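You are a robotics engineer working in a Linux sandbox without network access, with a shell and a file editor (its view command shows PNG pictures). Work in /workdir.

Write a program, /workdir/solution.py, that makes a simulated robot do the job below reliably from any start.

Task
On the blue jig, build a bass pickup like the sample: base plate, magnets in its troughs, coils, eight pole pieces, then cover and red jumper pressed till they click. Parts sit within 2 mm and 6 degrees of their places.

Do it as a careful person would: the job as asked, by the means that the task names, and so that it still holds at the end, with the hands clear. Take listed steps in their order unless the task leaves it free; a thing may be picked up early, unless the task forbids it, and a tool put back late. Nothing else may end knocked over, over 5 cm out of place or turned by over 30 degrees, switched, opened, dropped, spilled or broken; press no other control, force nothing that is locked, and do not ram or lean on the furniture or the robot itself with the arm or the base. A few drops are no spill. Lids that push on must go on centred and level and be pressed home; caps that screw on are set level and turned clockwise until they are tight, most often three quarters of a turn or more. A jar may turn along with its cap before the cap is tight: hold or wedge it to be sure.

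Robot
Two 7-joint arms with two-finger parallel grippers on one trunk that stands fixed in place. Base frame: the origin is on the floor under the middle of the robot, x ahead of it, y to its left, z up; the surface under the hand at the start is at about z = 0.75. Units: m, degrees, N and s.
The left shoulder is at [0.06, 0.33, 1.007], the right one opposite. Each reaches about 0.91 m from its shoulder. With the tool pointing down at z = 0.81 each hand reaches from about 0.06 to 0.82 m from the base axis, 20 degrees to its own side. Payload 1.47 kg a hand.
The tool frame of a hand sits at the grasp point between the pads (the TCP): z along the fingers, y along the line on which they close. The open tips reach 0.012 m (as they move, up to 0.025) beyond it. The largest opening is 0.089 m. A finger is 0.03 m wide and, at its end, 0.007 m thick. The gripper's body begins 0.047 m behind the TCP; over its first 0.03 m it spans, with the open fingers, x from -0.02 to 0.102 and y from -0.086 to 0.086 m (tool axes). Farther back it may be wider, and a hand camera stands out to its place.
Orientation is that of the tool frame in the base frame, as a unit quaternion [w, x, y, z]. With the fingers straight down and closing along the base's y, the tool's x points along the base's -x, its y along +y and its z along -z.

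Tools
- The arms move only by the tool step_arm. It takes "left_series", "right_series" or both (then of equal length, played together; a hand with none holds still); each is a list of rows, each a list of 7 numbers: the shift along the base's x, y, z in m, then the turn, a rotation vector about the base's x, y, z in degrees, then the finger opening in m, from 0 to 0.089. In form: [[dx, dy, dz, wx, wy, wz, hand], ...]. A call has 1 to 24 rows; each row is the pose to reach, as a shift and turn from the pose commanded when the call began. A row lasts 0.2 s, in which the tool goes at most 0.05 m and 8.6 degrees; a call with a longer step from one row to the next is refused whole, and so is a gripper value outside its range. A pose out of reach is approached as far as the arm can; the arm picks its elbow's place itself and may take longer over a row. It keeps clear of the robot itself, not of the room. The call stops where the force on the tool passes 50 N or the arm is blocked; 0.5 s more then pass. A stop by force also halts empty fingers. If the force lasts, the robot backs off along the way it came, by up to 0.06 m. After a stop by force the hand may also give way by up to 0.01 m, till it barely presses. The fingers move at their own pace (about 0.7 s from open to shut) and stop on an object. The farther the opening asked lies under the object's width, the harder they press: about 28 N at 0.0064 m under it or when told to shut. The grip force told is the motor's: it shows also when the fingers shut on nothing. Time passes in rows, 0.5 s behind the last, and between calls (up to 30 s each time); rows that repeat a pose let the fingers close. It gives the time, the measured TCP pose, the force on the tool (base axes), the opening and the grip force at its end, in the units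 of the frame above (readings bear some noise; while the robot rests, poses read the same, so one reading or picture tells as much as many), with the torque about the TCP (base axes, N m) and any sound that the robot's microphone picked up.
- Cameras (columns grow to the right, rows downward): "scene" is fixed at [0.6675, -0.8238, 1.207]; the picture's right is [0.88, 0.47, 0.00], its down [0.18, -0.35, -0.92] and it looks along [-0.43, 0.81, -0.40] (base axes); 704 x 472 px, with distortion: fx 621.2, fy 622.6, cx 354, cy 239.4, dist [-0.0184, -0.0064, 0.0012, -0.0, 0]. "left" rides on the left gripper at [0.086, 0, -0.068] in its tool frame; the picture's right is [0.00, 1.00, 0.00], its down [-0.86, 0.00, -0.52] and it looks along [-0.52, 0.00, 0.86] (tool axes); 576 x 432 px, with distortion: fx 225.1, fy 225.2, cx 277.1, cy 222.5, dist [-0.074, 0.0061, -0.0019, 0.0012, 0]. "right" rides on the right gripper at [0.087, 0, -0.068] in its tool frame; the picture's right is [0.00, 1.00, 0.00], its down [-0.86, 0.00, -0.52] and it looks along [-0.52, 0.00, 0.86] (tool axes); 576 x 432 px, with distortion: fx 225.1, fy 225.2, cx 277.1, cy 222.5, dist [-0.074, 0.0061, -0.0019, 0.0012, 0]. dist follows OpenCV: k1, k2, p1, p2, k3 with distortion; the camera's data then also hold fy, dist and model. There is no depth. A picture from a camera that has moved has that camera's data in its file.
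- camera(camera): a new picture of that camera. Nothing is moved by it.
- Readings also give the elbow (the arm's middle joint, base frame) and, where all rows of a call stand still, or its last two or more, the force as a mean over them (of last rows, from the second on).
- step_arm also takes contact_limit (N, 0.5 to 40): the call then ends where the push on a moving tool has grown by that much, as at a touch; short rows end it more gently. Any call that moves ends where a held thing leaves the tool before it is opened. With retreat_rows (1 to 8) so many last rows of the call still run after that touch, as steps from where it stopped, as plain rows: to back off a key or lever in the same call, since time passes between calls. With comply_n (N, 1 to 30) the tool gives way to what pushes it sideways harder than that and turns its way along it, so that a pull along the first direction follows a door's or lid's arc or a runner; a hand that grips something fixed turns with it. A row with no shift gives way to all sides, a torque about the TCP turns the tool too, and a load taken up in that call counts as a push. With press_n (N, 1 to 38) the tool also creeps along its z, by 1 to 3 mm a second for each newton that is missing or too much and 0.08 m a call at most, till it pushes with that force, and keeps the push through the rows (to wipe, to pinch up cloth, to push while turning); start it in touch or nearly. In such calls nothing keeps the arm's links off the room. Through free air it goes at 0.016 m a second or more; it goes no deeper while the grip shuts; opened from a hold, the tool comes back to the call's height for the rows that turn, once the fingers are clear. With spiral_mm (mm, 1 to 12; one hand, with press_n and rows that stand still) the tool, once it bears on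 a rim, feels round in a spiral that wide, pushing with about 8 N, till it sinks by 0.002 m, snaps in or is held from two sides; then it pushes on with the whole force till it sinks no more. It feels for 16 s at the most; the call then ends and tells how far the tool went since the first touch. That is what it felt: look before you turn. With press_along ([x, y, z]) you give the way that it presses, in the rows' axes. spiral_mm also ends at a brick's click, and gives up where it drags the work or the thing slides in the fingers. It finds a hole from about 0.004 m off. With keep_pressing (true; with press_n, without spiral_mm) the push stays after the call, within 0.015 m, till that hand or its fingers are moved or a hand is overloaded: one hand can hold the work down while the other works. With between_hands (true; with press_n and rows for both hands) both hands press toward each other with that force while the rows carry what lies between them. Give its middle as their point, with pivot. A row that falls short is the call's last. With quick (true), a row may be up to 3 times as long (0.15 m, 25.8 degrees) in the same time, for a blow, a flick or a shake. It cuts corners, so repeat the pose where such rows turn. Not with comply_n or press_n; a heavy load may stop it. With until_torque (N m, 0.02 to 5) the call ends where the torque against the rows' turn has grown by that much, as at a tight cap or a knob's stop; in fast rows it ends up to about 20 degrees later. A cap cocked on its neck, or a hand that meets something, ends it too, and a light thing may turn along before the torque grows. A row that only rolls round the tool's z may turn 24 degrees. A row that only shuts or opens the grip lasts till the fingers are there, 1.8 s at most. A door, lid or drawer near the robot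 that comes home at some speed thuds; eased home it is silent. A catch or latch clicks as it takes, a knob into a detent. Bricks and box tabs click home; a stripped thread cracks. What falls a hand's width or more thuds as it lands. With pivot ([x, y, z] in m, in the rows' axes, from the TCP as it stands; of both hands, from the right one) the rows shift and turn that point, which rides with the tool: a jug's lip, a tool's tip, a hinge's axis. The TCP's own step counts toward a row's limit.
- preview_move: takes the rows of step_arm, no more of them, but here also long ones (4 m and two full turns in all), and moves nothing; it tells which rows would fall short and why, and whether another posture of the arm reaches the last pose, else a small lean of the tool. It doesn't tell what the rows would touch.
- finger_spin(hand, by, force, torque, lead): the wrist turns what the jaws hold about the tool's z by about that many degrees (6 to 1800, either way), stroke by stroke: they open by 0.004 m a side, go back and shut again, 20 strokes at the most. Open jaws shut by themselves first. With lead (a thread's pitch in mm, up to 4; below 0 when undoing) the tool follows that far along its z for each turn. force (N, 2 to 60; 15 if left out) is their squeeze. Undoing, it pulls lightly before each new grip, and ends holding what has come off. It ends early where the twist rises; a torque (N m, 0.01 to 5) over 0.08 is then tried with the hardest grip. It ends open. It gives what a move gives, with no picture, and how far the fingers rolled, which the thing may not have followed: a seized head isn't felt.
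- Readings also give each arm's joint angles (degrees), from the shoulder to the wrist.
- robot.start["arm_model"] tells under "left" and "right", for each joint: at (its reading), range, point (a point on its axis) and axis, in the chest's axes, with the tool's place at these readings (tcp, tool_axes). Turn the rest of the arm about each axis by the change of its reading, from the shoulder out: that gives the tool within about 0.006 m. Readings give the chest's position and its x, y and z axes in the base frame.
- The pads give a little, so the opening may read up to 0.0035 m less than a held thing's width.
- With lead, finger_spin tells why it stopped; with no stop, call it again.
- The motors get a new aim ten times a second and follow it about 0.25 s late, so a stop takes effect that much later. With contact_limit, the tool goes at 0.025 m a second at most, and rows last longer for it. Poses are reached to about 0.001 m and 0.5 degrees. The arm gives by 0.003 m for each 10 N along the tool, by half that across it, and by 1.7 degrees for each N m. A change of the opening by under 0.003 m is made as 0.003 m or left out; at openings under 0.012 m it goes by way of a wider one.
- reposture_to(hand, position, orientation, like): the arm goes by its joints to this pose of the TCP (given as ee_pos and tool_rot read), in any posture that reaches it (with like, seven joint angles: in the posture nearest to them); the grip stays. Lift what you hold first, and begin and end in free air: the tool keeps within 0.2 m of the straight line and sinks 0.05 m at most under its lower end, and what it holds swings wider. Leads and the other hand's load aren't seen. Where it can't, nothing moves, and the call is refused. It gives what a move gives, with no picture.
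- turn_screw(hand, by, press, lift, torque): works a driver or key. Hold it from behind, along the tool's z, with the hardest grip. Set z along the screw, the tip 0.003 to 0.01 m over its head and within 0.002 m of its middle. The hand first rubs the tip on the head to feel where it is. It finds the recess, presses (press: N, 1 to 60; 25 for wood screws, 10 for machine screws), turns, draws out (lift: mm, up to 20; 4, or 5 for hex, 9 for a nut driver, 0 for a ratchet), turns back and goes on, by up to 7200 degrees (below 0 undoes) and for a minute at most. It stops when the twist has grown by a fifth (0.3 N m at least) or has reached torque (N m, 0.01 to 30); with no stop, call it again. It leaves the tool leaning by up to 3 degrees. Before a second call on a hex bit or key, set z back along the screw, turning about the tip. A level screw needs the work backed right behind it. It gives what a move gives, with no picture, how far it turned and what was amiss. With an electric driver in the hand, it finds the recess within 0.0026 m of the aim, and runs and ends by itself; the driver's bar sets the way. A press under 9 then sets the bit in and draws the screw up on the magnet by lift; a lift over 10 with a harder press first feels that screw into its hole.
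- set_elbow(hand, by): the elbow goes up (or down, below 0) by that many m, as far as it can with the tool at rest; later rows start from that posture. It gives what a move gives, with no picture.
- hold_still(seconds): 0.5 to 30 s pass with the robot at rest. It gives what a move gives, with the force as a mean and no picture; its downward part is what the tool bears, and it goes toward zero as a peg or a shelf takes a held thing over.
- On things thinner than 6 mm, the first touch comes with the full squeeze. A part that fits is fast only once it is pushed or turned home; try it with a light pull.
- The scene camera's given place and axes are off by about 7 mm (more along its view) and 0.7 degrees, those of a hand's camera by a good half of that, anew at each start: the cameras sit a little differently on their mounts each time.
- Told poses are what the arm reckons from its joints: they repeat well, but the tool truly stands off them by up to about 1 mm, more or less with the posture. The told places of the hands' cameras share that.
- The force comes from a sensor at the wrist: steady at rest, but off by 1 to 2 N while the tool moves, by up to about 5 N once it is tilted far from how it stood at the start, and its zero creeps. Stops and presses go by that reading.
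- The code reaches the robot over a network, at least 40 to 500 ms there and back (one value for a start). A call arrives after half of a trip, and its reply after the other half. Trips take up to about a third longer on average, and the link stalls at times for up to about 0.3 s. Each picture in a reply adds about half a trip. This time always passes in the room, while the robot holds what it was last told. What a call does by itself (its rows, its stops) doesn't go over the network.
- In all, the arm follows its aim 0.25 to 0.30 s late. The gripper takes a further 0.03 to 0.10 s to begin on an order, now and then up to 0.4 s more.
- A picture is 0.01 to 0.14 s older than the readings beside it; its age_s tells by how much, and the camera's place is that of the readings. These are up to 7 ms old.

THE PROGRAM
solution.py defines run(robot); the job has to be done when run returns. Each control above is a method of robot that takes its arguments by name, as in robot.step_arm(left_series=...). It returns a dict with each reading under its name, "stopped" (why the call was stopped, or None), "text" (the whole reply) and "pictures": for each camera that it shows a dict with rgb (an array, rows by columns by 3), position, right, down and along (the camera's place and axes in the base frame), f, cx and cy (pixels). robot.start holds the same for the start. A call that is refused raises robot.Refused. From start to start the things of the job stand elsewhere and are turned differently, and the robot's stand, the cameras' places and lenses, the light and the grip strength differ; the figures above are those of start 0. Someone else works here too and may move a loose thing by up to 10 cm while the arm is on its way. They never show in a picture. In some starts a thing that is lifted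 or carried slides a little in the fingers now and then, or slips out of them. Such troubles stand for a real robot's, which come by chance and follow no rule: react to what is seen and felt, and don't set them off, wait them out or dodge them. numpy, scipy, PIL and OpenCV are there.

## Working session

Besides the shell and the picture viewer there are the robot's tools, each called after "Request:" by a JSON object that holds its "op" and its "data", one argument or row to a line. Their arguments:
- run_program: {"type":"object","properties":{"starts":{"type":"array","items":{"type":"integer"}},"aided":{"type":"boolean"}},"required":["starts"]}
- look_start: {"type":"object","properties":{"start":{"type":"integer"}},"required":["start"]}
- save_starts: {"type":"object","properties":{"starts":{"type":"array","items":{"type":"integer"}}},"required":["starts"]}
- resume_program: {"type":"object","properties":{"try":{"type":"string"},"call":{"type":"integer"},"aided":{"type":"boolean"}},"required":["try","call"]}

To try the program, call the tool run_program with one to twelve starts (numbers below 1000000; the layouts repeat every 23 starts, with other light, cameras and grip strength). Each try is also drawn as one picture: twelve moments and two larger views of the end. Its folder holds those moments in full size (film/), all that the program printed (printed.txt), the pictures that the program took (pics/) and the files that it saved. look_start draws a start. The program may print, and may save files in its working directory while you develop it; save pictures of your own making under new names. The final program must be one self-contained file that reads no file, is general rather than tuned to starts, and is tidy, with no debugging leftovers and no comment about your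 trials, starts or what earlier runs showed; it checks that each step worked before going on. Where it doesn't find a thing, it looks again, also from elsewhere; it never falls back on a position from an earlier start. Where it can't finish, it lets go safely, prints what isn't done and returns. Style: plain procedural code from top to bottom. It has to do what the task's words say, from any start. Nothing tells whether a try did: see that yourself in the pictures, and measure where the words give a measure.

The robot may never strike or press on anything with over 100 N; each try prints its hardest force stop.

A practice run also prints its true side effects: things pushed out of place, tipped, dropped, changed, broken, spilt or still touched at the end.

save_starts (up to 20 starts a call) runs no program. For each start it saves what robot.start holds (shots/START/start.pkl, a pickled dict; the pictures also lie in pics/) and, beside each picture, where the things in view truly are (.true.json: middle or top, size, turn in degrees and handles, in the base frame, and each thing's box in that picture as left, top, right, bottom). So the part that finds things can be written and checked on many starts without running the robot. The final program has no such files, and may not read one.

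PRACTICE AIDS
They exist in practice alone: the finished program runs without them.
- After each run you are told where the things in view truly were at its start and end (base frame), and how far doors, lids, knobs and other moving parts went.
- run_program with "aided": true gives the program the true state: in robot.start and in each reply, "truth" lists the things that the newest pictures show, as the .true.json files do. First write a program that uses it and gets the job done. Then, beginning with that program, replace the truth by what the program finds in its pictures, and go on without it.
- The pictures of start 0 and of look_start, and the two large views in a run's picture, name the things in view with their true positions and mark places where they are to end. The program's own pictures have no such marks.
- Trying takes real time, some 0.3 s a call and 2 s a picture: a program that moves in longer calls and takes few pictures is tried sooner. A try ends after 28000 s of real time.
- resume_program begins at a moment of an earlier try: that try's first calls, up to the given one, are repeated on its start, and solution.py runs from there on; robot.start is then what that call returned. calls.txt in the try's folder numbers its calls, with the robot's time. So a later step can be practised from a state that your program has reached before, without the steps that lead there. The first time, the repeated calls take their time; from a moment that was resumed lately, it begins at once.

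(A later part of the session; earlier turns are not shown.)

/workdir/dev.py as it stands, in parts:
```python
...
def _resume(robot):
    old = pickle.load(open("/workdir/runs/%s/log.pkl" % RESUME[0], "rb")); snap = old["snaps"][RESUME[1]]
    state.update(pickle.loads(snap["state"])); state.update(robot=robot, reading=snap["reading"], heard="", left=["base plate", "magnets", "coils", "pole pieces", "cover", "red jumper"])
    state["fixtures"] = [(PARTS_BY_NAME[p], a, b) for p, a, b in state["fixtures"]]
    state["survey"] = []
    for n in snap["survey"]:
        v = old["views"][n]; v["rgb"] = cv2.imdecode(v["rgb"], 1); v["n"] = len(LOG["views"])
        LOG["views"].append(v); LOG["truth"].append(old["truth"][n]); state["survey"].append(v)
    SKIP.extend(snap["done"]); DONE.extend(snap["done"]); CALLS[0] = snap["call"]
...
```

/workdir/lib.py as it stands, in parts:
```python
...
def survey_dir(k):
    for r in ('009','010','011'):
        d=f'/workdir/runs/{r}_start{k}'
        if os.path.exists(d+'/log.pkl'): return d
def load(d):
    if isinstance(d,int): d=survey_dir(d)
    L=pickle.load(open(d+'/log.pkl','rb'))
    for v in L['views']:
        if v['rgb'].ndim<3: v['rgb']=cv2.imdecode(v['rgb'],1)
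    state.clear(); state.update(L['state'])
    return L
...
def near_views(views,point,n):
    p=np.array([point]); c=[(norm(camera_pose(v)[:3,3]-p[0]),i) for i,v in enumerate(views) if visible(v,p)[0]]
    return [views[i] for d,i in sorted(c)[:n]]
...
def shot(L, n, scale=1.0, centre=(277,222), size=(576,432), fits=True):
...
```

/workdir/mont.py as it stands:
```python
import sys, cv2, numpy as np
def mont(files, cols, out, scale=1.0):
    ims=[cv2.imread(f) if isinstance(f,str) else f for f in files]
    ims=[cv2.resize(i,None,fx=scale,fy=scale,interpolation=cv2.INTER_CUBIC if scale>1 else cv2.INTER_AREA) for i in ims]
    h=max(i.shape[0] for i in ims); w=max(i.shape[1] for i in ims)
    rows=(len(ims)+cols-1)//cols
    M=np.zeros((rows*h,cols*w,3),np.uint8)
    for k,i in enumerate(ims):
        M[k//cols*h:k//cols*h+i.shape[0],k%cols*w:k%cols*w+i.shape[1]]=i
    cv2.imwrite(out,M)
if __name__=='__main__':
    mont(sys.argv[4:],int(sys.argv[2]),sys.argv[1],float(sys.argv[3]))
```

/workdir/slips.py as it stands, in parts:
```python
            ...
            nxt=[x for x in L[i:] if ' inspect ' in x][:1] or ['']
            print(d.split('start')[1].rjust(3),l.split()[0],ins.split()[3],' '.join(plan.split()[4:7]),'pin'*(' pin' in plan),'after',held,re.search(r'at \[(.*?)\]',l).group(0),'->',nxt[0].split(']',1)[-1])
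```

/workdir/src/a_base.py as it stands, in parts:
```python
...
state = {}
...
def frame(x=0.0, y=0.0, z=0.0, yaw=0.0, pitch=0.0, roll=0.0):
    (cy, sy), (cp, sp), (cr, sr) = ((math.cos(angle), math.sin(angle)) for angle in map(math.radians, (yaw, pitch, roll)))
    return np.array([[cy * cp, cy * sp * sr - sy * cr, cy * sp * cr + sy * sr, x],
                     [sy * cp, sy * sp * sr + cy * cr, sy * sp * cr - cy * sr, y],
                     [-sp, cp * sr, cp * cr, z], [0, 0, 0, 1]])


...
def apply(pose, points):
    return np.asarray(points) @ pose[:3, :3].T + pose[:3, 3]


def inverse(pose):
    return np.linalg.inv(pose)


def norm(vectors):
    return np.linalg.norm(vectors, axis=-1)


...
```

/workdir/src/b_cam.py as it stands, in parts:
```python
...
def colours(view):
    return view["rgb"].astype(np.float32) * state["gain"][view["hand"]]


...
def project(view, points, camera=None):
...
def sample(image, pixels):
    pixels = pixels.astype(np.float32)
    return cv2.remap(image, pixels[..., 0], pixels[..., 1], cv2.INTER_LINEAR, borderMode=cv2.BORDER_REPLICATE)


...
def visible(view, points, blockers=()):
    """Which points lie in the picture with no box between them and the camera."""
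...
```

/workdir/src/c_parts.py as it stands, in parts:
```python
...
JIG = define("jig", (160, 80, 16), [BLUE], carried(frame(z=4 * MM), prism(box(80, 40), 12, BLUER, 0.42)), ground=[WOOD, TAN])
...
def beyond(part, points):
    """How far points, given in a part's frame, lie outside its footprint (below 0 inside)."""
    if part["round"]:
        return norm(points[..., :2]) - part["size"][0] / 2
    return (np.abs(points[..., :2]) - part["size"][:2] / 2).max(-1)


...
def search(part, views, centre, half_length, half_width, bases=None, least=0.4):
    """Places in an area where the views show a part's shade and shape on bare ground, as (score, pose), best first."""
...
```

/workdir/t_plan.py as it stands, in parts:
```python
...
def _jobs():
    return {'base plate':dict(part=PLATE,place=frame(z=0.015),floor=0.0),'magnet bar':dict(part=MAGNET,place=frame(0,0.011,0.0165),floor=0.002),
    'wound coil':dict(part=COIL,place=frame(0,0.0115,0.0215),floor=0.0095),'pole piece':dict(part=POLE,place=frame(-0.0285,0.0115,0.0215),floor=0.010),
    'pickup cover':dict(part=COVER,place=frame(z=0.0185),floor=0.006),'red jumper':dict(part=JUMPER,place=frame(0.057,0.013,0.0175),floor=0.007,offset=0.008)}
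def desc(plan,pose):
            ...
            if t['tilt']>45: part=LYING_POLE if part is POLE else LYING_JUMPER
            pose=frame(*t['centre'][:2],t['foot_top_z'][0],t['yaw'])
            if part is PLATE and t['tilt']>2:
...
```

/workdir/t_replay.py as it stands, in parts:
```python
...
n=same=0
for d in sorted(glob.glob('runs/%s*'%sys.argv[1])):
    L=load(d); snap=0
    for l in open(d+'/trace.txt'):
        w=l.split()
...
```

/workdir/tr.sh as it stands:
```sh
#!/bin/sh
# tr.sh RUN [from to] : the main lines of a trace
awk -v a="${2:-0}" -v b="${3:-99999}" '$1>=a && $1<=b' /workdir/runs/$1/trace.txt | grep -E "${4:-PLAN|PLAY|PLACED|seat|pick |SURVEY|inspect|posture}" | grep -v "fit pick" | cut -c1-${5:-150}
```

```bash
cd /workdir; R="PLAN|inspect|pick |PLAY|PLACED|seat|DROP|SURVEY"; echo 26; ./tr.sh 022_start26 0 999 "$R|lower" 150; echo 28;  ./tr.sh 022_start28 400 999 "$R|lower" 150 | tail -40
```

```text
26
 130 v27 SURVEY {}
 138 v29 inspect base plate [848. 199. 754.] [845.4 198.1 759.6|-6.3 13.2 169.4]
 138 v29 PLAN left shove tilt 20 [43. -7.  0.] clash 0.0
 147 v29   lower left -0.91  z 789.20 F [-0.5 -0.4  0. ]
 157 v31 inspect base plate [889. 191. 760.] [848.5 199.0 760.0|-6.5 13.5 168.0]
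 157 v31 PLAN left shove tilt 34 [43. -8.  0.] clash 0.0
 165 v31   lower left -0.19  z 790.80 F [-0.5 -0.7  0.3]
 175 v33 inspect base plate [892. 191. 760.] [849.5 198.8 759.8|-6.4 13.2 168.1]
 175 v33 PLAN left shove tilt 48 [43. -8.  0.] clash 0.0
 183 v33   lower left -0.27  z 789.30 F [-0.7 -0.7  0.3]
 193 v35 inspect base plate [893. 190. 760.] [853.3 199.9 759.3|2.3 30.0 167.0]
 193 v35 PLAN left shove tilt 20 [43. -8.  0.] clash 0.0
 201 v35   lower left -0.09  z 789.70 F [-0.3 -0.2  0. ]
 211 v37 inspect base plate [897. 192. 759.] [863.4 207.4 757.3|-0.4 24.1 176.9]
 211 v37 PLAN left shove tilt 20 [34. -1.  0.] clash 0.0
 219 v37   lower left 0.13  z 787.90 F [-0.2 -0.2  0.2]
 230 v39 inspect base plate [897. 207. 757.] [865.4 209.3 750.5|0.0 -0.0 -179.7]
 230 v39 PLAN left shove tilt 34 [34.  0.  0.] clash 0.0
 238 v39   lower left 0.22  z 781.70 F [-0.1 -0.3 -0.2]
 248 v41 inspect base plate [899. 210. 750.] [875.4 209.1 750.2|0.0 -0.0 -179.6]
 248 v41 PLAN left shove tilt 48 [24.  0.  0.] clash 0.0
 256 v41   lower left 0.13  z 780.10 F [ 0.1 -0.4  0.2]
 265 v43 inspect base plate [899. 209. 750.] [880.2 208.9 750.5|0.0 -0.0 -179.4]
 265 v43 PLAN left shove tilt 20 [24.  0.  0.] clash 0.0
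 274 v43   lower left -1.06  z 779.90 F [-0.2 -0.2  0.3]
 282 v45 inspect base plate [904. 209. 750.] [885.6 208.8 750.2|0.0 -0.0 -179.4]
 282 v45 PLAN left shove tilt 34 [24.  0.  0.] clash 0.0
 291 v45   lower left 0.04  z 781.30 F [-0.3 -0.6  0. ]
 300 v47 inspect base plate [910. 209. 750.] [890.0 209.0 750.3|-0.0 -0.0 -179.1]
 300 v47 PLAN left shove tilt 48 [24.  0.  0.] clash 0.0
 308 v47   lower left 0.13  z 780.20 F [-0.2 -0.4  0.3]
 317 v49 inspect base plate [914. 209. 750.] [893.8 209.3 750.3|-0.0 -0.0 -179.1]
 317 v49 PLAN left shove tilt 34 [24.  0.  0.] clash 0.0
 326 v49   lower left 0.28  z 781.60 F [ 0.6 -0.1  0.1]
 336 v51 inspect base plate [918. 210. 750.] [898.1 209.2 750.3|0.0 -0.0 -179.5]
 336 v51 PLAN left shove tilt 34 [24.  0.  0.] clash 0.0
 344 v51   lower left -0.51  z 780.80 F [-0.3 -0.4  0.3]
 353 v53 inspect base plate [922. 209. 750.] [902.2 209.4 750.4|-0.0 -0.0 -179.6]
 353 v53 PLAN left shove tilt 48 [24.  0.  0.] clash 0.0
 361 v53   lower left -0.64  z 779.60 F [-0.2 -0.2  0.4]
 370 v55 inspect base plate [926. 210. 750.] [906.6 209.1 750.3|-0.0 -0.0 -179.5]
 370 v55 PLAN left shove tilt 34 [24.  0.  0.] clash 0.0
 378 v55   lower left 0.07  z 781.40 F [-0.4 -0.4  0.4]
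28
 491 v80   OWN DROP row 12 of 20 at [771.7 279.7 828.9]
 500 v82 inspect coil [775. 278. 750.] side [796.8 324.1 751.0|0.0 -0.0 165.8]
 500 v82 PLAN left topple tilt 20 [ -5. -21.  10.] clash 0.0
 507 v82   lower left -0.03  z 789.90 F [ 0.1 -0.1 -0.2]
 515 v84 inspect coil [791. 303. 751.] side [794.1 313.0 750.6|0.0 -0.0 164.8]
 515 v84 PLAN left topple tilt 20 [ 6. 21. 10.] clash 0.0
 522 v84   lower left -0.32  z 789.20 F [ 0.5 -0.3 -0.7]
 530 v86 inspect coil [800. 334. 751.] side [797.2 325.4 750.8|0.0 -0.0 166.6]
 530 v86 PLAN left topple tilt 20 [ 5. 21. 10.] clash 0.0
 537 v86   lower left -0.33  z 789.40 F [ 0.1 -0.2 -0.4]
 545 v88 inspect coil [802. 346. 751.] side [799.6 338.4 750.6|-0.0 -0.0 168.8]
 545 v88 PLAN left topple tilt 20 [ -4. -21.  10.] clash 0.0
 552 v88   lower left 0.07  z 789.60 F [ 0.3 -0.3 -0.4]
 560 v90 inspect coil [795. 317. 751.] side [796.8 323.9 750.7|0.0 -0.0 166.8]
 560 v90 PLAN left topple tilt 34 [ -5. -21.  10.] clash 0.0
 567 v90   lower left -0.13  z 790.00 F [ 0.  -0.6 -0.3]
 575 v92 inspect coil [792. 303. 751.] side [793.6 311.4 750.5|-0.0 -0.0 164.1]
 575 v92 PLAN left topple tilt 20 [ -6. -21.  10.] clash 0.0
 582 v92   lower left -0.35  z 789.00 F [ 0.6 -0.3 -0.4]
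 590 v94 inspect coil [788. 291. 750.] side [790.0 298.7 750.5|-0.0 -0.0 161.3]
 590 v94 PLAN left topple tilt 20 [ 7. 20. 10.] clash 0.0
 597 v94   lower left -0.47  z 788.90 F [ 0.4 -0.1 -0.4]
 605 v96 inspect coil [797. 319. 750.] side [794.1 312.2 750.7|-0.0 -0.0 163.4]
 605 v96 PLAN left topple tilt 34 [ -6. -21.  10.] clash 0.0
 612 v96   lower left -0.45  z 789.60 F [ 0.5 -0.3 -0.5]
 620 v98 inspect coil [788. 291. 751.] side [790.3 298.9 751.0|-0.0 -0.0 161.4]
 620 v98 PLAN left topple tilt 34 [ -7. -20.  10.] clash 0.0
 627 v98   lower left 0.04  z 790.40 F [ 0.5 -0.1 -0.6]
 635 v100 inspect coil [783. 278. 751.] side [786.1 287.3 750.9|-0.0 -0.0 159.1]
 635 v100 PLAN left topple tilt 20 [ 8. 20. 10.] clash 0.0
 642 v100   lower left -0.14  z 789.60 F [ 0.4 -0.6 -0.5]
 650 v102 inspect coil [794. 307. 751.] side [791.3 300.8 750.9|0.0 -0.0 160.8]
 650 v102 PLAN left topple tilt 34 [ 7. 20. 10.] clash 0.0
 657 v102   lower left -0.05  z 790.20 F [ 0.7 -0.4 -0.4]
 666 v104 inspect coil [798. 321. 751.] side [795.0 313.6 750.7|-0.0 -0.0 163.0]
 666 v104 PLAN left topple tilt 34 [ 6. 21. 10.] clash 0.0
 672 v104   lower left -0.12  z 790.00 F [ 0.4 -0.4 -0.4]
 681 v106 inspect coil [801. 334. 751.] side [798.7 327.3 750.5|0.0 -0.0 165.1]
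 681 v106 PLAN left topple tilt 20 [ -6. -21.  10.] clash 0.0
 688 v106   lower left 3.56 touch z 792.90 F [ 0.3  0.3 -0.2]
```

```bash
cd /workdir && R="PLAN|inspect|pick |PLAY|PLACED|seat|DROP|SURVEY"; f(){ echo "== $1"; ./tr.sh 022_start$1 $2 $3 "$R" 125 | sed 's/stopped in row . (.* hand): the held thing left the tool.* at \[/SLIP [/; s/  */ /g' | head -${4:-30}; }; f 23 395 999 26; f 34 430 999 26; f 37 250 999 34
```

```text
== 23
 400 v70 inspect magnet [413. 61. 750.] [401.8 92.5 759.4|9.5 -8.6 91.4]
 400 v70 PLAN left direct tilt 0 skew 0 clash 8.0 
 409 v71 FEEL magnet pick -0.66
 418 v71 pick True [-0.4 0.0 -0.3|0.0 -0.2 -0.0] gap 10.1 F [ 0.3 -0.9 -0.6]
 432 v72 seat True
 445 v74 PLACED magnet [-0.3 -0.2 0.0|0.0 0.0 0.0]
 450 v76 inspect coil [527. 299. 750.] [528.1 298.3 750.3|0.0 0.0 101.9]
 450 v76 PLAN left direct tilt 0 skew 0 clash 0.0 
 461 v77 FEEL coil pick -1.08
 469 v77 pick True [-0.3 0.0 -0.5|-0.0 -0.2 -0.0] gap 21.2 F [-0.2 -0.5 -0.5]
 477 v77 OWN DROP row 27 of 34 at [481.4 -20.1 822.5]
 478 v77 seat False
 489 v79 inspect coil [482. -20. 750.] [539.5 35.6 750.3|0.0 0.0 90.8]
 489 v79 PLAN right direct tilt 0 skew 0 clash 0.0 
 499 v80 FEEL coil pick -1.25
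 507 v80 pick True [-0.1 0.0 0.0|-0.0 0.3 -0.0] gap 21.2 F [ 0.4 -1.2 0.2]
 516 v81 seat True
 529 v83 PLACED coil [-0.5 0.3 0.0|0.0 0.0 -0.3]
 539 v85 inspect coil [426. 243. 750.] [425.5 241.7 750.4|0.0 0.0 4.6]
 539 v85 PLAN left direct tilt 0 skew 0 clash 0.0 
 546 v86 FEEL coil pick -1.16
 555 v86 pick True [0.4 -0.0 0.1|-0.0 0.1 0.0] gap 21.2 F [-0.1 -0.6 -0.4]
 562 v86 OWN DROP row 27 of 30 at [454.9 -45.1 823.3]
 564 v86 seat False
 575 v88 inspect coil [455. -45. 750.] None
 622 v106 SURVEY {'wide': False}
== 34
 439 v58 seat True
 455 v60 PLACED magnet [-1.1 -1.0 0.0|0.0 0.0 -0.7]
 462 v62 inspect magnet [526. 205. 762.] [525.4 204.6 761.9|-0.0 0.0 89.0]
 462 v62 PLAN left direct tilt 0 skew 0 clash 2.0 
 472 v63 FEEL magnet pick -0.79
 481 v63 pick True [0.2 0.0 0.1|-0.0 0.0 -0.0] gap 9.9 F [0. 0.3 0.1]
 488 v63 OWN DROP row 23 of 29 at [649.5 60.9 822.4]
 489 v63 seat False
 497 v65 inspect magnet [649. 61. 750.] [607.5 75.5 749.9|-0.0 0.0 97.5]
 497 v65 PLAN left fetch tilt 0 skew 0 clash 10.0 [-32. -91. 19.]
 512 v66 PLAY left fell short at [600.6 75.3 779.1] F [-2. 4.1 15.9] 
 512 v66 pick False None gap 4.3 F [-2. 4.1 15.9]
 516 v66 PLAY left fell short at [596.1 74.7 791. ] F [-0.1 0.3 0.1] 
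 523 v68 inspect magnet [607. 75. 750.] [614.8 58.3 750.2|-0.0 0.0 96.4]
 523 v68 PLAN left fetch tilt 0 skew 0 clash 25.0 [ 16. -75. 19.]
 533 v69 pick False None gap 79.7 F [-0.5 0.9 1.8]
 543 v71 inspect magnet [615. 58. 750.] [614.6 58.4 749.4|-0.0 0.0 96.5]
 543 v71 PLAN right fetch tilt 0 skew 0 clash 19.0 [ 16. -75. 19.]
 564 v72 pick True [-0.7 0.0 0.4|-0.0 0.3 -0.0] gap 76.0 F [0.2 0.3 0. ]
 586 v74 inspect magnet [601. 39. 750.] [603.8 40.1 749.7|-0.0 0.0 89.4]
 586 v74 PLAN left fetch tilt 0 skew 0 clash 0.0 [ 32. -80. 26.]
 601 v75 pick True [0.4 0.0 -0.2|-0.0 -0.2 0.0] gap 9.9 F [-0.2 0.5 -0.1]
 619 v77 inspect magnet [584. 23. 750.] [585.2 22.8 750.0|-0.0 0.0 89.2]
 619 v77 PLAN left direct tilt 0 skew 0 clash 0.0 
 631 v78 FEEL magnet pick -0.98
 640 v78 pick True [0.1 -0.0 -0.6|0.0 -0.1 -0.0] gap 9.9 F [ 0.1 0.5 -0.1]
== 37
 258 v42 pick True [-0.5 0.0 -0.2|-0.0 0.0 -0.0] gap 9.9 F [-0.3 -0.3 -0.3]
 299 v45 seat False
 303 v45 OWN DROP row 2 of 14 at [648.8 88.6 824.6]
 316 v47 inspect magnet [649. 88. 750.] None
 330 v53 inspect magnet [673. 228. 762.] [673.3 229.6 762.7|-0.0 -0.0 54.2]
 330 v53 PLAN left direct tilt 0 skew 0 clash 3.0 
 339 v54 FEEL magnet pick -0.58
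 348 v54 pick True [-0.3 0.0 0.2|0.0 0.0 -0.0] gap 9.9 F [-0.1 -0.7 -0.5]
 392 v58 seat False
 412 v60 inspect magnet [627. 154. 750.] [627.8 153.2 750.5|0.0 -0.0 45.8]
 412 v60 PLAN left direct tilt 0 skew 0 clash 0.0 
 423 v61 FEEL magnet pick -0.60
 432 v61 pick True [0.3 0.0 -0.2|-0.0 -0.1 -0.0] gap 9.9 F [-0.3 0. -0.9]
 474 v66 seat True
 491 v68 PLACED magnet [0.8 -1.6 0.0|0.0 0.0 -0.1]
 531 v82 SURVEY {'wide': False}
 598 v106 SURVEY {'wide': True}
```

```bash
cd /workdir && R="PLAN|inspect|pick |PLAY|PLACED|seat|DROP|SURVEY"; f(){ echo "== $1"; ./tr.sh 022_start$1 $2 $3 "$R" 125 | grep -v FEEL | sed 's/stopped in row . (.* hand): the held thing left the tool.* at \[/SLIP [/; s/  */ /g' | tail -${4:-30}; }; f 34 640 999 12; f 36 0 9999 22; f 45 0 9999 14; f 29 0 9999 14; f 35 0 9999 26; f 44 0 9999 14; f 39 0 9999 14
```

```text
== 34
 707 v87 pick True [-0.0 0.0 0.0|-0.0 -0.1 -0.0] gap 21.1 F [ 0. 0.2 -0.3]
 714 v87 OWN DROP row 24 of 37 at [641.5 142.6 822.4]
 716 v87 seat False
 722 v89 inspect coil [641. 143. 750.] side [634.3 209.0 752.2|0.8 -3.6 -3.8]
 722 v89 PLAN left topple tilt 0 [ 1. 22. 10.] clash 0.0
 739 v91 inspect coil [636. 231. 752.] [582.0 281.2 749.9|0.0 0.0 14.3]
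 739 v91 PLAN left direct tilt 0 skew 0 clash 0.0 
 756 v92 pick True [-0.2 0.0 0.1|-0.0 0.1 0.0] gap 21.1 F [-0.2 0.2 -0.6]
 766 v93 seat True
 781 v95 PLACED coil [-0.8 0.1 0.0|0.0 0.0 -0.2]
 817 v109 SURVEY {'wide': False}
 881 v133 SURVEY {'wide': True}
== 36
 711 v76 pick True [0.6 0.0 0.0|0.0 -0.2 0.0] gap 21.1 F [ 0. -0.2 -0.2]
 716 v76 OWN DROP row 11 of 19 at [663.3 -33.2 822.1]
 718 v76 seat False
 724 v78 inspect coil [663. -34. 750.] [626.3 -5.3 750.6|0.0 0.0 68.3]
 724 v78 PLAN left fetch tilt 0 skew 0 clash 0.0 [ 18. -144. 27.]
 745 v79 pick True [-0.2 0.0 -0.7|0.0 -0.3 -0.0] gap 21.1 F [-0.2 0.4 -0.2]
 763 v81 inspect coil [549. 25. 750.] [550.1 24.8 750.6|0.0 0.0 45.2]
 763 v81 PLAN right direct tilt 0 skew 0 clash 0.0 
 790 v82 pick True [-0.1 0.0 -0.5|0.0 -0.3 0.0] gap 21.1 F [ 0.2 -0.8 -0.3]
 800 v83 seat True
 816 v85 PLACED coil [-0.9 0.2 0.0|0.0 0.0 -0.1]
 829 v87 inspect coil [830. 284. 750.] [829.9 284.2 750.6|0.0 0.0 1.4]
 829 v87 PLAN left fetch tilt 20 skew 0 clash 0.0 [-76. -79. 30.]
 844 v88 pick True [0.3 -0.0 -0.2|-0.0 -0.1 -0.0] gap 21.1 F [ 0.1 0.1 -0.5]
 866 v90 inspect coil [686. 71. 750.] [686.3 69.8 750.4|0.0 0.0 59.8]
 866 v90 PLAN right direct tilt 8 skew 0 clash 0.0 
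 894 v91 pick True [0.0 0.0 0.3|0.0 0.4 0.0] gap 21.1 F [ 0.2 -0.3 -0.4]
 898 v91 OWN DROP row 8 of 14 at [680.2 -19.8 831.7]
 900 v91 seat False
 906 v93 inspect coil [679. -22. 750.] None
 965 v111 SURVEY {'wide': False}
1039 v135 SURVEY {'wide': True}
== 45
 772 v92 PLAN left topple tilt 20 [15. 16. 10.] clash 2.0
 789 v94 inspect coil [791. 208. 750.] side [776.7 192.4 750.7|-0.0 0.0 137.0]
 789 v94 PLAN left topple tilt 20 [15. 16. 10.] clash 6.0
 805 v96 inspect coil [791. 208. 751.] side [777.8 192.1 750.4|-0.0 0.0 137.1]
 805 v96 PLAN left topple tilt 34 [15. 16. 10.] clash 0.0
 822 v98 inspect coil [793. 208. 750.] side [778.5 192.6 750.3|0.0 0.0 137.1]
 822 v98 PLAN left topple tilt 34 [15. 16. 10.] clash 4.0
 838 v100 inspect coil [793. 208. 750.] side [778.8 192.7 750.5|0.0 0.0 137.2]
 838 v100 PLAN left fetch tilt 20 skew 0 clash 0.0 [ -30. -100. 30.]
 851 v101 pick True [0.3 0.0 0.4|0.0 -0.1 -0.0] gap 12.7 F [ 0.2 -0.1 -0.8]
 868 v103 inspect coil [639. 95. 750.] None
 918 v121 SURVEY {'wide': False}
 987 v145 SURVEY {'wide': True}
1000 v147 inspect coil [642. 97. 750.] None
== 29
 632 v103 seat False
 638 v105 inspect coil [710. 375. 750.] [709.5 386.8 750.1|0.0 0.0 108.1]
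 638 v105 PLAN left direct tilt -8 skew 0 clash 0.0 
 656 v106 pick True [0.2 0.0 -0.1|-0.0 0.2 0.0] gap 21.3 F [ 0.1 0.3 -0.8]
 676 v107 seat True
 692 v109 PLACED coil None
 696 v111 inspect coil [704. 3. 773.] side [649.6 -0.6 749.7|0.0 0.0 84.6]
 696 v111 PLAN left topple tilt 34 [-22. 2. 10.] clash 7.0
 714 v113 inspect coil [628. 1. 750.] side [638.6 0.4 750.1|0.0 0.0 84.5]
 714 v113 PLAN left topple tilt -0 [22. -2. 10.] clash 0.0
 736 v115 inspect coil [660. -2. 750.] None
 787 v133 SURVEY {'wide': False}
 848 v157 SURVEY {'wide': True}
 864 v159 inspect coil [656. -1. 750.] None
== 35
1470 v154 PLACED pole piece [0.0 0.0 0.0|0.0 0.0 0.0]
1521 v168 SURVEY {'wide': False}
1540 v170 inspect pole piece [609. 24. 750.] lying [609.0 23.9 749.9|-0.0 0.0 135.5]
1540 v170 PLAN left raise tilt 55 skew 0 clash 0.0 [ 66. -62. 29.]
1555 v171 pick True [-0.3 -0.0 -0.5|0.0 -0.1 0.0] gap 9.5 F [-0.3 -0.1 0.4]
1576 v173 inspect pole piece [595. 50. 750.] [596.0 43.6 750.2|0.0 -0.0 0.0]
1576 v173 PLAN left direct tilt 0 skew 0 clash 0.0 
1588 v174 pick True [0.2 0.0 -0.4|-0.0 -0.3 -0.0] gap 9.5 F [ 0. -0.2 0.4]
1592 v174 OWN DROP row 2 of 24 at [603.7 42.5 828. ]
1594 v174 seat False
1602 v176 inspect pole piece [604. 43. 750.] lying [613.9 46.9 750.1|-0.0 -0.0 17.4]
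1602 v176 PLAN left raise tilt 55 skew 0 clash 0.0 [ 8. -74. 29.]
1628 v177 pick True [0.1 -0.0 0.3|0.0 -0.1 0.0] gap 9.5 F [-0.1 -0.5 0.4]
1649 v179 inspect pole piece [607. 62. 750.] [613.0 64.8 750.1|-0.0 0.0 0.0]
1649 v179 PLAN left direct tilt 0 skew 0 clash 0.0 
1661 v180 pick True [0.2 0.0 -0.4|0.0 -0.0 -0.0] gap 9.2 F [ 0.3 -0.5 0.4]
1687 v182 seat True
1691 v183 PLACED pole piece [-0.0 0.0 0.0|0.0 0.0 0.0]
1742 v197 SURVEY {'wide': False}
1753 v199 inspect pole piece [747. -79. 750.] None
1758 v201 inspect pole piece [803. -37. 750.] None
1763 v203 inspect pole piece [788. -50. 750.] None
1840 v227 SURVEY {'wide': True}
1863 v229 inspect pole piece [802. -38. 750.] None
1869 v231 inspect pole piece [750. -76. 750.] None
1874 v233 inspect pole piece [790. -48. 750.] None
== 44
1232 v157 PLACED pole piece [0.0 0.0 0.0|0.0 0.0 -0.0]
1243 v161 inspect cover [ 742. -275. 750.] [740.0 -274.7 750.0|0.0 -0.0 16.9]
1243 v161 PLAN right direct tilt 0 skew 0 clash 0.0 
1254 v162 pick True [-1.0 0.0 0.4|0.0 0.1 -0.0] gap 48.4 F [-0.2 -0.5 1.3]
1260 v162 OWN DROP row 20 of 21 at [711.8 -95.7 824.2]
1262 v162 PLAY right fell short at [715.3 -94.4 833.5] F [ 1.4 0.2 10.8] 
1262 v162 seat False
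1267 v162 PLAY right fell short at [692.3 -61.6 825.2] F [ 0. -0.7 1.3] 
1269 v164 inspect cover [716. -95. 750.] None
1282 v170 inspect cover [ 759. -100. 750.] None
1323 v184 SURVEY {'wide': False}
1337 v186 inspect cover [ 760. -100. 750.] None
1405 v210 SURVEY {'wide': True}
1421 v212 inspect cover [ 760. -100. 750.] None
== 39
1163 v147 pick True [0.6 -0.0 -0.4|-0.0 -0.1 0.0] gap 48.3 F [-0.1 -0.1 -0.1]
1168 v147 OWN DROP row 12 of 21 at [591.6 -81.6 826. ]
1170 v147 seat False
1176 v149 inspect cover [592. -80. 750.] None
1192 v155 inspect cover [ 575. -116. 750.] [575.6 -113.9 768.2|9.9 -21.7 45.4]
1192 v155 PLAN right direct tilt 0 skew 0 clash 0.0 
1205 v156 pick True [0.1 -0.0 -0.3|0.0 -0.1 -0.0] gap 49.0 F [-0.1 0.2 -0.2]
1245 v159 seat False
1266 v161 inspect cover [ 538. -143. 750.] None
1324 v179 SURVEY {'wide': False}
1340 v181 inspect cover [ 539. -142. 750.] None
1344 v181 PLAY right fell short at [ 324. -201.6 842.3] F [-0.2 0. 0. ] right hand out of reach, approached as far as
1415 v205 SURVEY {'wide': True}
1432 v207 inspect cover [ 539. -142. 750.] None
```

```bash
cd /workdir && cat > sv2.py <<'E'
"""sv2.py RUN start:view:name[:scale] ... : crops round the true thing nearest to the view's axis"""
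from lib import *
ims=[]
for a in sys.argv[2:]:
    k,n,name,*sc=a.split(':'); L=load('runs/%s_start%s'%(sys.argv[1],k)); n=int(n); v=L['views'][n]
    T=[t for t in L['truth'][n] if name in t['name']]
    T=sorted(T,key=lambda t: -abs(t['tilt'])/90*0.3+norm(np.subtract(t['centre'],apply(v['tool'],[0,0,0.085]))))
    t=T[0] if T else {'centre':apply(v['tool'],[0,0,0.085])}
    print(k,n,{q:t[q] for q in t if q in('centre','yaw','tilt','foot_top_z')})
    im=shot(L,n,float(sc[0]) if sc else 1.6,np.array(t['centre']),(400,330),fits=False); cv2.putText(im,k,(4,32),0,0.5,(255,255,0),1); ims.append(im)
while len(ims)%4: ims.append(ims[0]*0)
cv2.imwrite('v/a.png',np.vstack([np.hstack(ims[i:i+4]) for i in range(0,len(ims),4)]))
E
python3 sv2.py 022 23:88:coil 34:91:coil 37:47:magnet 36:93:coil 45:103:coil 29:115:coil 44:170:cover 39:161:cover
```

```text
23 88 {'centre': [0.477, -0.045, 0.779], 'yaw': 90.0, 'tilt': 180, 'foot_top_z': [0.773, 0.786]}
34 91 {'centre': [0.632, 0.22, 0.763], 'yaw': -1.0, 'tilt': 90, 'foot_top_z': [0.75, 0.776]}
37 47 {'centre': [0.648, 0.081, 0.775], 'yaw': 49.0, 'tilt': 70, 'foot_top_z': [0.768, 0.782]}
36 93 {'centre': [0.695, -0.05, 0.779], 'yaw': -135.0, 'tilt': 180, 'foot_top_z': [0.773, 0.786]}
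45 103 {'centre': [0.641, 0.096, 0.761], 'yaw': 15.0, 'tilt': 90, 'foot_top_z': [0.75, 0.771]}
29 115 {'centre': [0.655, -0.001, 0.761], 'yaw': 84.0, 'tilt': 90, 'foot_top_z': [0.75, 0.771]}
44 170 {'centre': [0.76, -0.1, 0.773], 'yaw': 90.0, 'tilt': 43, 'foot_top_z': [0.75, 0.796]}
39 161 {'centre': [0.54, -0.142, 0.767], 'yaw': -135.0, 'tilt': 10, 'foot_top_z': [0.75, 0.784]}
```

View /workdir/v/a.png

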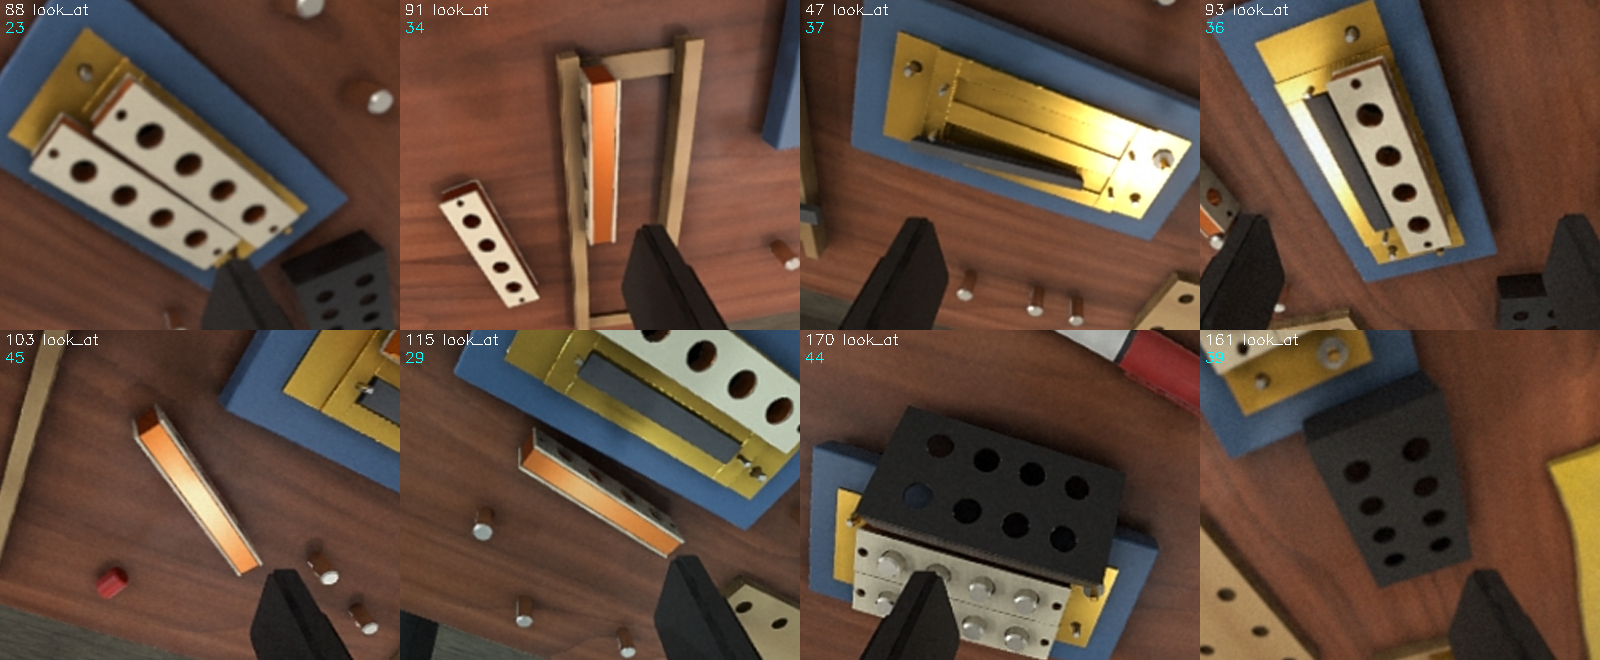

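```bash
cd /workdir && cat > landings.py <<'E'
"""landings.py RUN.. : real slips and own drops: part, height, how it landed (truth)"""
from lib import *
import re
NAME={'base':'base plate','magnet':'magnet bar','coil':'wound coil','pole':'pole piece','cover':'pickup cover','red':'red jumper'}
rows=[]
for r in sys.argv[1:]:
  for d in sorted(glob.glob('runs/%s*'%r)):
    if not os.path.exists(d+'/log.pkl'): continue
    L=pickle.load(open(d+'/log.pkl','rb')); lines=list(open(d+'/trace.txt')); name=None; bench=L['state']['bench']
    for i,l in enumerate(lines):
        w=l.split()
        if w[2]=='inspect': name=NAME[w[3]]
        if 'left the tool' in l or 'OWN DROP' in l:
            if 'pick False' in lines[i+1]: continue
            n=int(w[1][1:]); at=np.array(re.search(r'at \[(.*?)\]',l).group(1).split(),float)/1000
            before=[t for T in L['truth'][:n+1] for t in T or [] if t['name']==name]
            after=[t for T in L['truth'][n+1:n+8] for t in T or [] if t['name']==name and all(norm(np.subtract(t['centre'],b['centre']))>0.002 for b in before)]
            t=after[0] if after else None
            rows.append(('own' if 'OWN' in l else 'real',name.split()[-1] if name[0]!='p' else name.split()[0 if 'pole' in name else 1],d[5:].replace('_start','/'),n,None if t is None else '%d:t%d d%d%s'%(0,t['tilt'],norm(np.subtract(t['centre'],at)[:2])*1000,'J' if beyond(JIG,apply(inverse(bench),t['centre']))<0.01 else '')))
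for kind in ('real','own'):
    for p in sorted({r[1] for r in rows}):
        R=[r for r in rows if r[:2]==(kind,p)]
        if R: print(kind,p,len(R),'; '.join('%s'%(r[4] or '?').split(':')[-1] for r in R))
E
python3 landings.py 018 020 022
```

```text
real bar 4 t0 d26; t0 d15J; t0 d3J; t180 d0
real coil 6 t0 d50; t0 d47; t0 d7; t90 d35; t0 d43; t0 d23
real plate 10 t0 d0J; t6 d83; t0 d43; t0 d30; t13 d31; t0 d47; t4 d19J; t0 d44J; t0 d16J; t14 d1J
real pole 2 t0 d5J; t90 d29
own bar 10 t180 d19; t14 d32; t0 d22; t0 d21; t0 d45; t0 d27J; t0 d18; t0 d23; t70 d7J; t0 d36
own coil 17 t180 d82; t0 d10J; t0 d16; t90 d50; t0 d37; t0 d9; t90 d66; t0 d22; t0 d41; t180 d46; t90 d83; t0 d41; t16 d37J; t0 d47; t0 d41; t0 d69; t90 d24
own cover 2 t23 d39J; t43 d48J
own jumper 1 t90 d40
own plate 7 t10 d5; t0 d35; t19 d18; t0 d2J; t8 d69; t0 d35; t0 d73
own pole 6 t90 d72; t90 d37; t90 d10; t90 d22; t90 d42; t90 d49
```

```bash
cd /workdir; ./tr.sh 022_start29 480 700 "PLAN|inspect|pick |PLAY|PLACED|seat|DROP|FEEL|fit sight|wiggle|goal|SNAP" 125 | sed 's/stopped in row . (.* hand): the held thing left the tool.* at \[/SLIP [/; s/  */ /g' | grep -v "sight_jig" | tail -32; python3 - <<'E'
from lib import *
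L=load('runs/022_start36'); last=None
for n,T in enumerate(L['truth']):
    for t in T or []:
        if 'jumper' in t['name'] and t['centre']!=last: last=t['centre']; print(n,L['views'][n]['time'],last)
E
python3 sv2.py 022 35:190:pole 35:193:pole:1 29:108:coil 29:109:coil
```

```text
 494 v80 FEEL coil pick -1.56
 502 v80 pick True [0.2 -0.0 0.1|-0.0 -0.2 0.0] gap 21.3 F [-0.1 0.3 -1.1]
 506 v80 OWN DROP row 8 of 33 at [622.9 218. 826. ]
 508 v80 seat False
 514 v82 inspect coil [619. 219. 750.] [603.3 250.0 749.7|0.0 -0.0 161.2]
 514 v82 PLAN left direct tilt -17 skew 0 clash 0.0 
 522 v83 FEEL coil pick -1.35
 531 v83 pick True [-0.1 -0.0 0.4|0.0 -0.0 0.0] gap 21.3 F [-0.3 0.5 -1.2]
 538 v84 goal z 800.19 [1.2 -0.7 1.9|-0.2 0.3 -0.3]
 543 v84 seat True
 551 v84 FEEL coil bedded -0.57
 560 v86 fit sighted 174 [0.1 -1.3 0.5|-0.7 0.1 -0.0] 0.96
 560 v86 PLACED coil [0.1 -1.3 0.0|0.0 0.0 -0.0]
 560 v86 SNAP 4 call 335
 609 v102 inspect coil [710. 411. 750.] [711.2 410.9 750.1|0.0 0.0 123.4]
 609 v102 PLAN left direct tilt -8 skew 0 clash 0.0 
 619 v103 FEEL coil pick -1.46
 627 v103 pick True [-0.3 0.0 -0.2|0.0 0.2 0.0] gap 21.3 F [-0.1 0.4 -0.7]
 630 v103 OWN DROP row 3 of 40 at [708.5 377.4 831.2]
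 632 v103 seat False
 638 v105 inspect coil [710. 375. 750.] [709.5 386.8 750.1|0.0 0.0 108.1]
 638 v105 PLAN left direct tilt -8 skew 0 clash 0.0 
 648 v106 FEEL coil pick -1.68
 656 v106 pick True [0.2 0.0 -0.1|-0.0 0.2 0.0] gap 21.3 F [ 0.1 0.3 -0.8]
 665 v107 goal z 808.24 [1.7 -1.1 0.3|-0.1 0.0 -0.4]
 676 v107 wiggle 0.0016 z 811.80 [0.8 0.0 4.0|-0.0 -0.1 -0.0]
 676 v107 seat True
 684 v107 FEEL coil bedded -0.68
 692 v109 fit sighted 174 [1.3 -2.8 0.8|0.2 -0.0 0.2] 0.14
 692 v109 PLACED coil None
 696 v111 inspect coil [704. 3. 773.] side [649.6 -0.6 749.7|0.0 0.0 84.6]
 696 v111 PLAN left topple tilt 34 [-22. 2. 10.] clash 7.0
0 4.1 [0.638, 0.05, 0.756]
92 903.8 [0.393, 0.462, 0.007]
35 190 {'centre': [0.672, 0.03, 0.782], 'yaw': -146.0, 'tilt': 180, 'foot_top_z': [0.773, 0.791]}
35 193 {'centre': [0.672, 0.03, 0.782], 'yaw': -146.0, 'tilt': 180, 'foot_top_z': [0.773, 0.791]}
29 108 {'centre': [0.649, -0.001, 0.761], 'yaw': 85.0, 'tilt': 90, 'foot_top_z': [0.75, 0.771]}
29 109 {'centre': [0.649, -0.001, 0.761], 'yaw': 85.0, 'tilt': 90, 'foot_top_z': [0.75, 0.771]}
```

```bash
cd /workdir && ./tr.sh 022_start29 657 692 "." 170; awk '$0 ~ / 6[78][0-9]\.[0-9]/' runs/022_start29/calls.txt | cut -c1-170 | head -24; python3 - <<'E'
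from lib import *
L=load('runs/022_start29')
print([(t['centre'],t['yaw'],t['tilt']) for t in L['truth'][107] if 'coil' in t['name'] or 'magnet' in t['name']])
cv2.imwrite('v/a.png',np.hstack([shot(L,107,2,(277,300),(600,450)),shot(L,108,1.3,np.array([0.69,0,0.77]),(600,450))]))
E
```

```text
 665 v107   fit line_up 174 [-0.4 0.9 1.6|-0.1 -0.5 -0.1] 0.88
 665 v107   fit line_up 174 [0.9 0.9 0.4|-0.0 -0.0 -0.2] 0.77
 665 v107   fit sight_jig 504 [-0.1 0.3 -0.1|-0.0 -0.0 0.0] 1.00
 665 v107   fit sight_jig 174 [-0.7 -0.5 -0.0|0.0 -0.0 0.2] 0.55
 665 v107   goal z 808.24 [1.7 -1.1 0.3|-0.1 0.0 -0.4]
 669 v107   settle [-0.7 0.0 0.5|0.3 -0.2 -0.0]
 671 v107   lower left 2.71  z 813.00 F [-0.8  0.3  2.6]
 676 v107   wiggle 0.0016 z 811.80 [0.8 0.0 4.0|-0.0 -0.1 -0.0]
 676 v107 seat True
 684 v107   lower left 3.32 touch z 810.90 F [0.3 0.2 0.4]
 684 v107   FEEL coil bedded -0.68
 692 v109   fit sight_jig 504 [-0.5 0.2 -0.0|-0.0 -0.0 0.0] 1.00
 692 v109   fit sight_jig 504 [-0.3 0.1 -0.0|0.0 -0.0 -0.0] 0.97
 692 v109   fit sighted 174 [1.3 -2.8 0.8|0.2 -0.0 0.2] 0.14
 692 v109 PLACED coil None
406 670.8 s step_arm
407 676.2 s step_arm
408 677.5 s step_arm
409 678.9 s step_arm
410 680.4 s step_arm
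411 681.4 s step_arm
412 684.1 s step_arm
413 685.1 s step_arm
414 686.1 s step_arm
[([0.725, 0.005, 0.77], 90.0, 0), ([0.704, 0.003, 0.796], 90.0, 0), ([0.703, 0.005, 0.77], 90.0, 0), ([0.726, 0.004, 0.779], 90.0, 0)]
```

View /workdir/v/a.png

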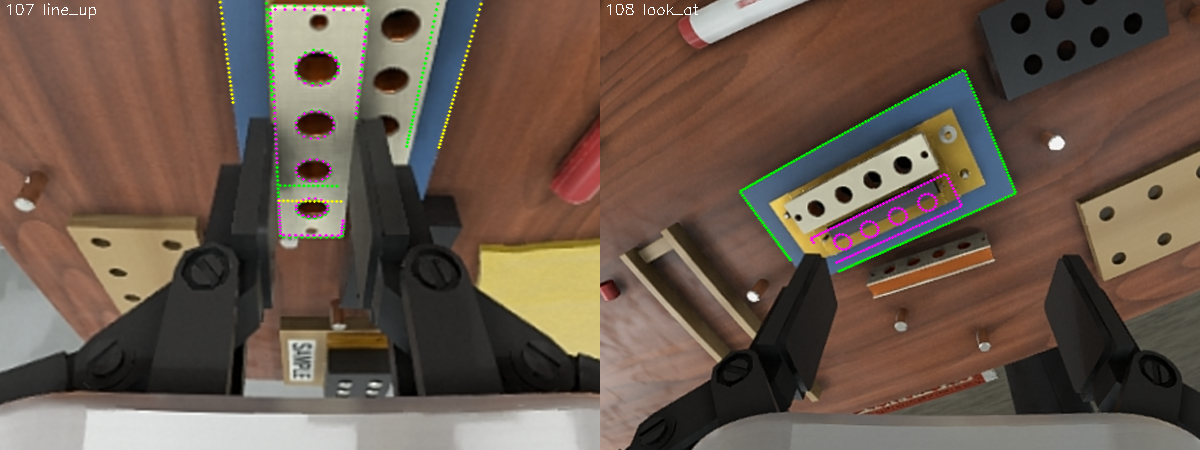

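```bash
cd /workdir
cat > t_cu.py <<'E'
from lib import *
for k,ns in ((45,(94,103)),(29,(111,115)),(34,(89,91)),(28,(82,)),(36,(105,106,107))):
    L=load('runs/022_start%d'%k)
    for n in ns:
      for m in (n-1,n) if k!=36 else (n,):
        v=L['views'][m]
        for t in [t for t in L['truth'][m] if 'coil' in t['name'] and 60<t['tilt']<120]:
            P=apply(frame(*t['centre'][:2],t['centre'][2]+0.0105,t['yaw']),[[x,0,0] for x in np.linspace(-0.038,0.038,5)])
            if not visible(v,P).all(): continue
            c=sample(colours(v),project(v,P)[None])[0]; l=np.log(c+8)
            print(k,m,' '.join('%.2f,%.2f,%d'%(r-g,g-b,np.exp((r+g+b)/3)-8) for r,g,b in l))
S=pickle.load(open('shots/0/start.pkl','rb')); print(S['arm_model']['left']['range'])
E
python3 t_cu.py; python3 - <<'E'
import sys; sys.path.insert(0,'/workdir')
from lib import *
L=load('runs/022_start35'); p=np.array([0.61,-0.072,0.755])
vs=near_views(L['views'][184:198],p,4)
cv2.imwrite('v/a.png',np.hstack([shot(L,v['n'],4,p,(300,300),fits=False) for v in vs]))
E
```

```text
45 93 0.64,0.75,108 0.65,0.71,115 0.63,0.72,123 0.66,0.73,111 0.65,0.78,97
45 94 0.09,0.21,302 0.35,0.45,234 0.60,0.71,163 0.66,0.75,120 0.66,0.75,102
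45 102 0.63,0.72,117 0.63,0.75,108 0.69,0.78,90 0.65,0.76,87 0.68,0.77,77
45 103 0.47,0.53,200 0.24,0.32,254 0.09,0.19,296 0.18,0.29,268 0.51,0.63,186
29 111 0.64,0.70,84 0.65,0.72,81 0.64,0.72,81 0.63,0.71,88 0.64,0.70,91
29 114 0.62,0.66,99 0.65,0.68,86 0.66,0.73,81 0.67,0.77,73 0.68,0.72,80
34 88 0.58,0.60,80 0.63,0.73,77 0.64,0.75,75 0.63,0.78,74 0.64,0.74,74
34 90 0.63,0.71,83 0.63,0.76,81 0.64,0.77,78 0.64,0.75,76 0.65,0.81,63
34 91 0.62,0.66,93 0.62,0.73,99 0.60,0.73,115 0.49,0.59,146 0.31,0.41,178
28 81 0.66,0.74,72 0.66,0.76,74 0.65,0.70,85 0.65,0.70,97 0.64,0.67,103
28 82 0.62,0.69,133 0.65,0.71,113 0.65,0.72,103 0.66,0.71,95 0.66,0.71,93
[[-175.0, 175.0], [-116.0, 118.0], [-175.0, 175.0], [-3.0, 181.0], [-175.0, 175.0], [-95.0, 178.0], [-175.0, 175.0]]
```

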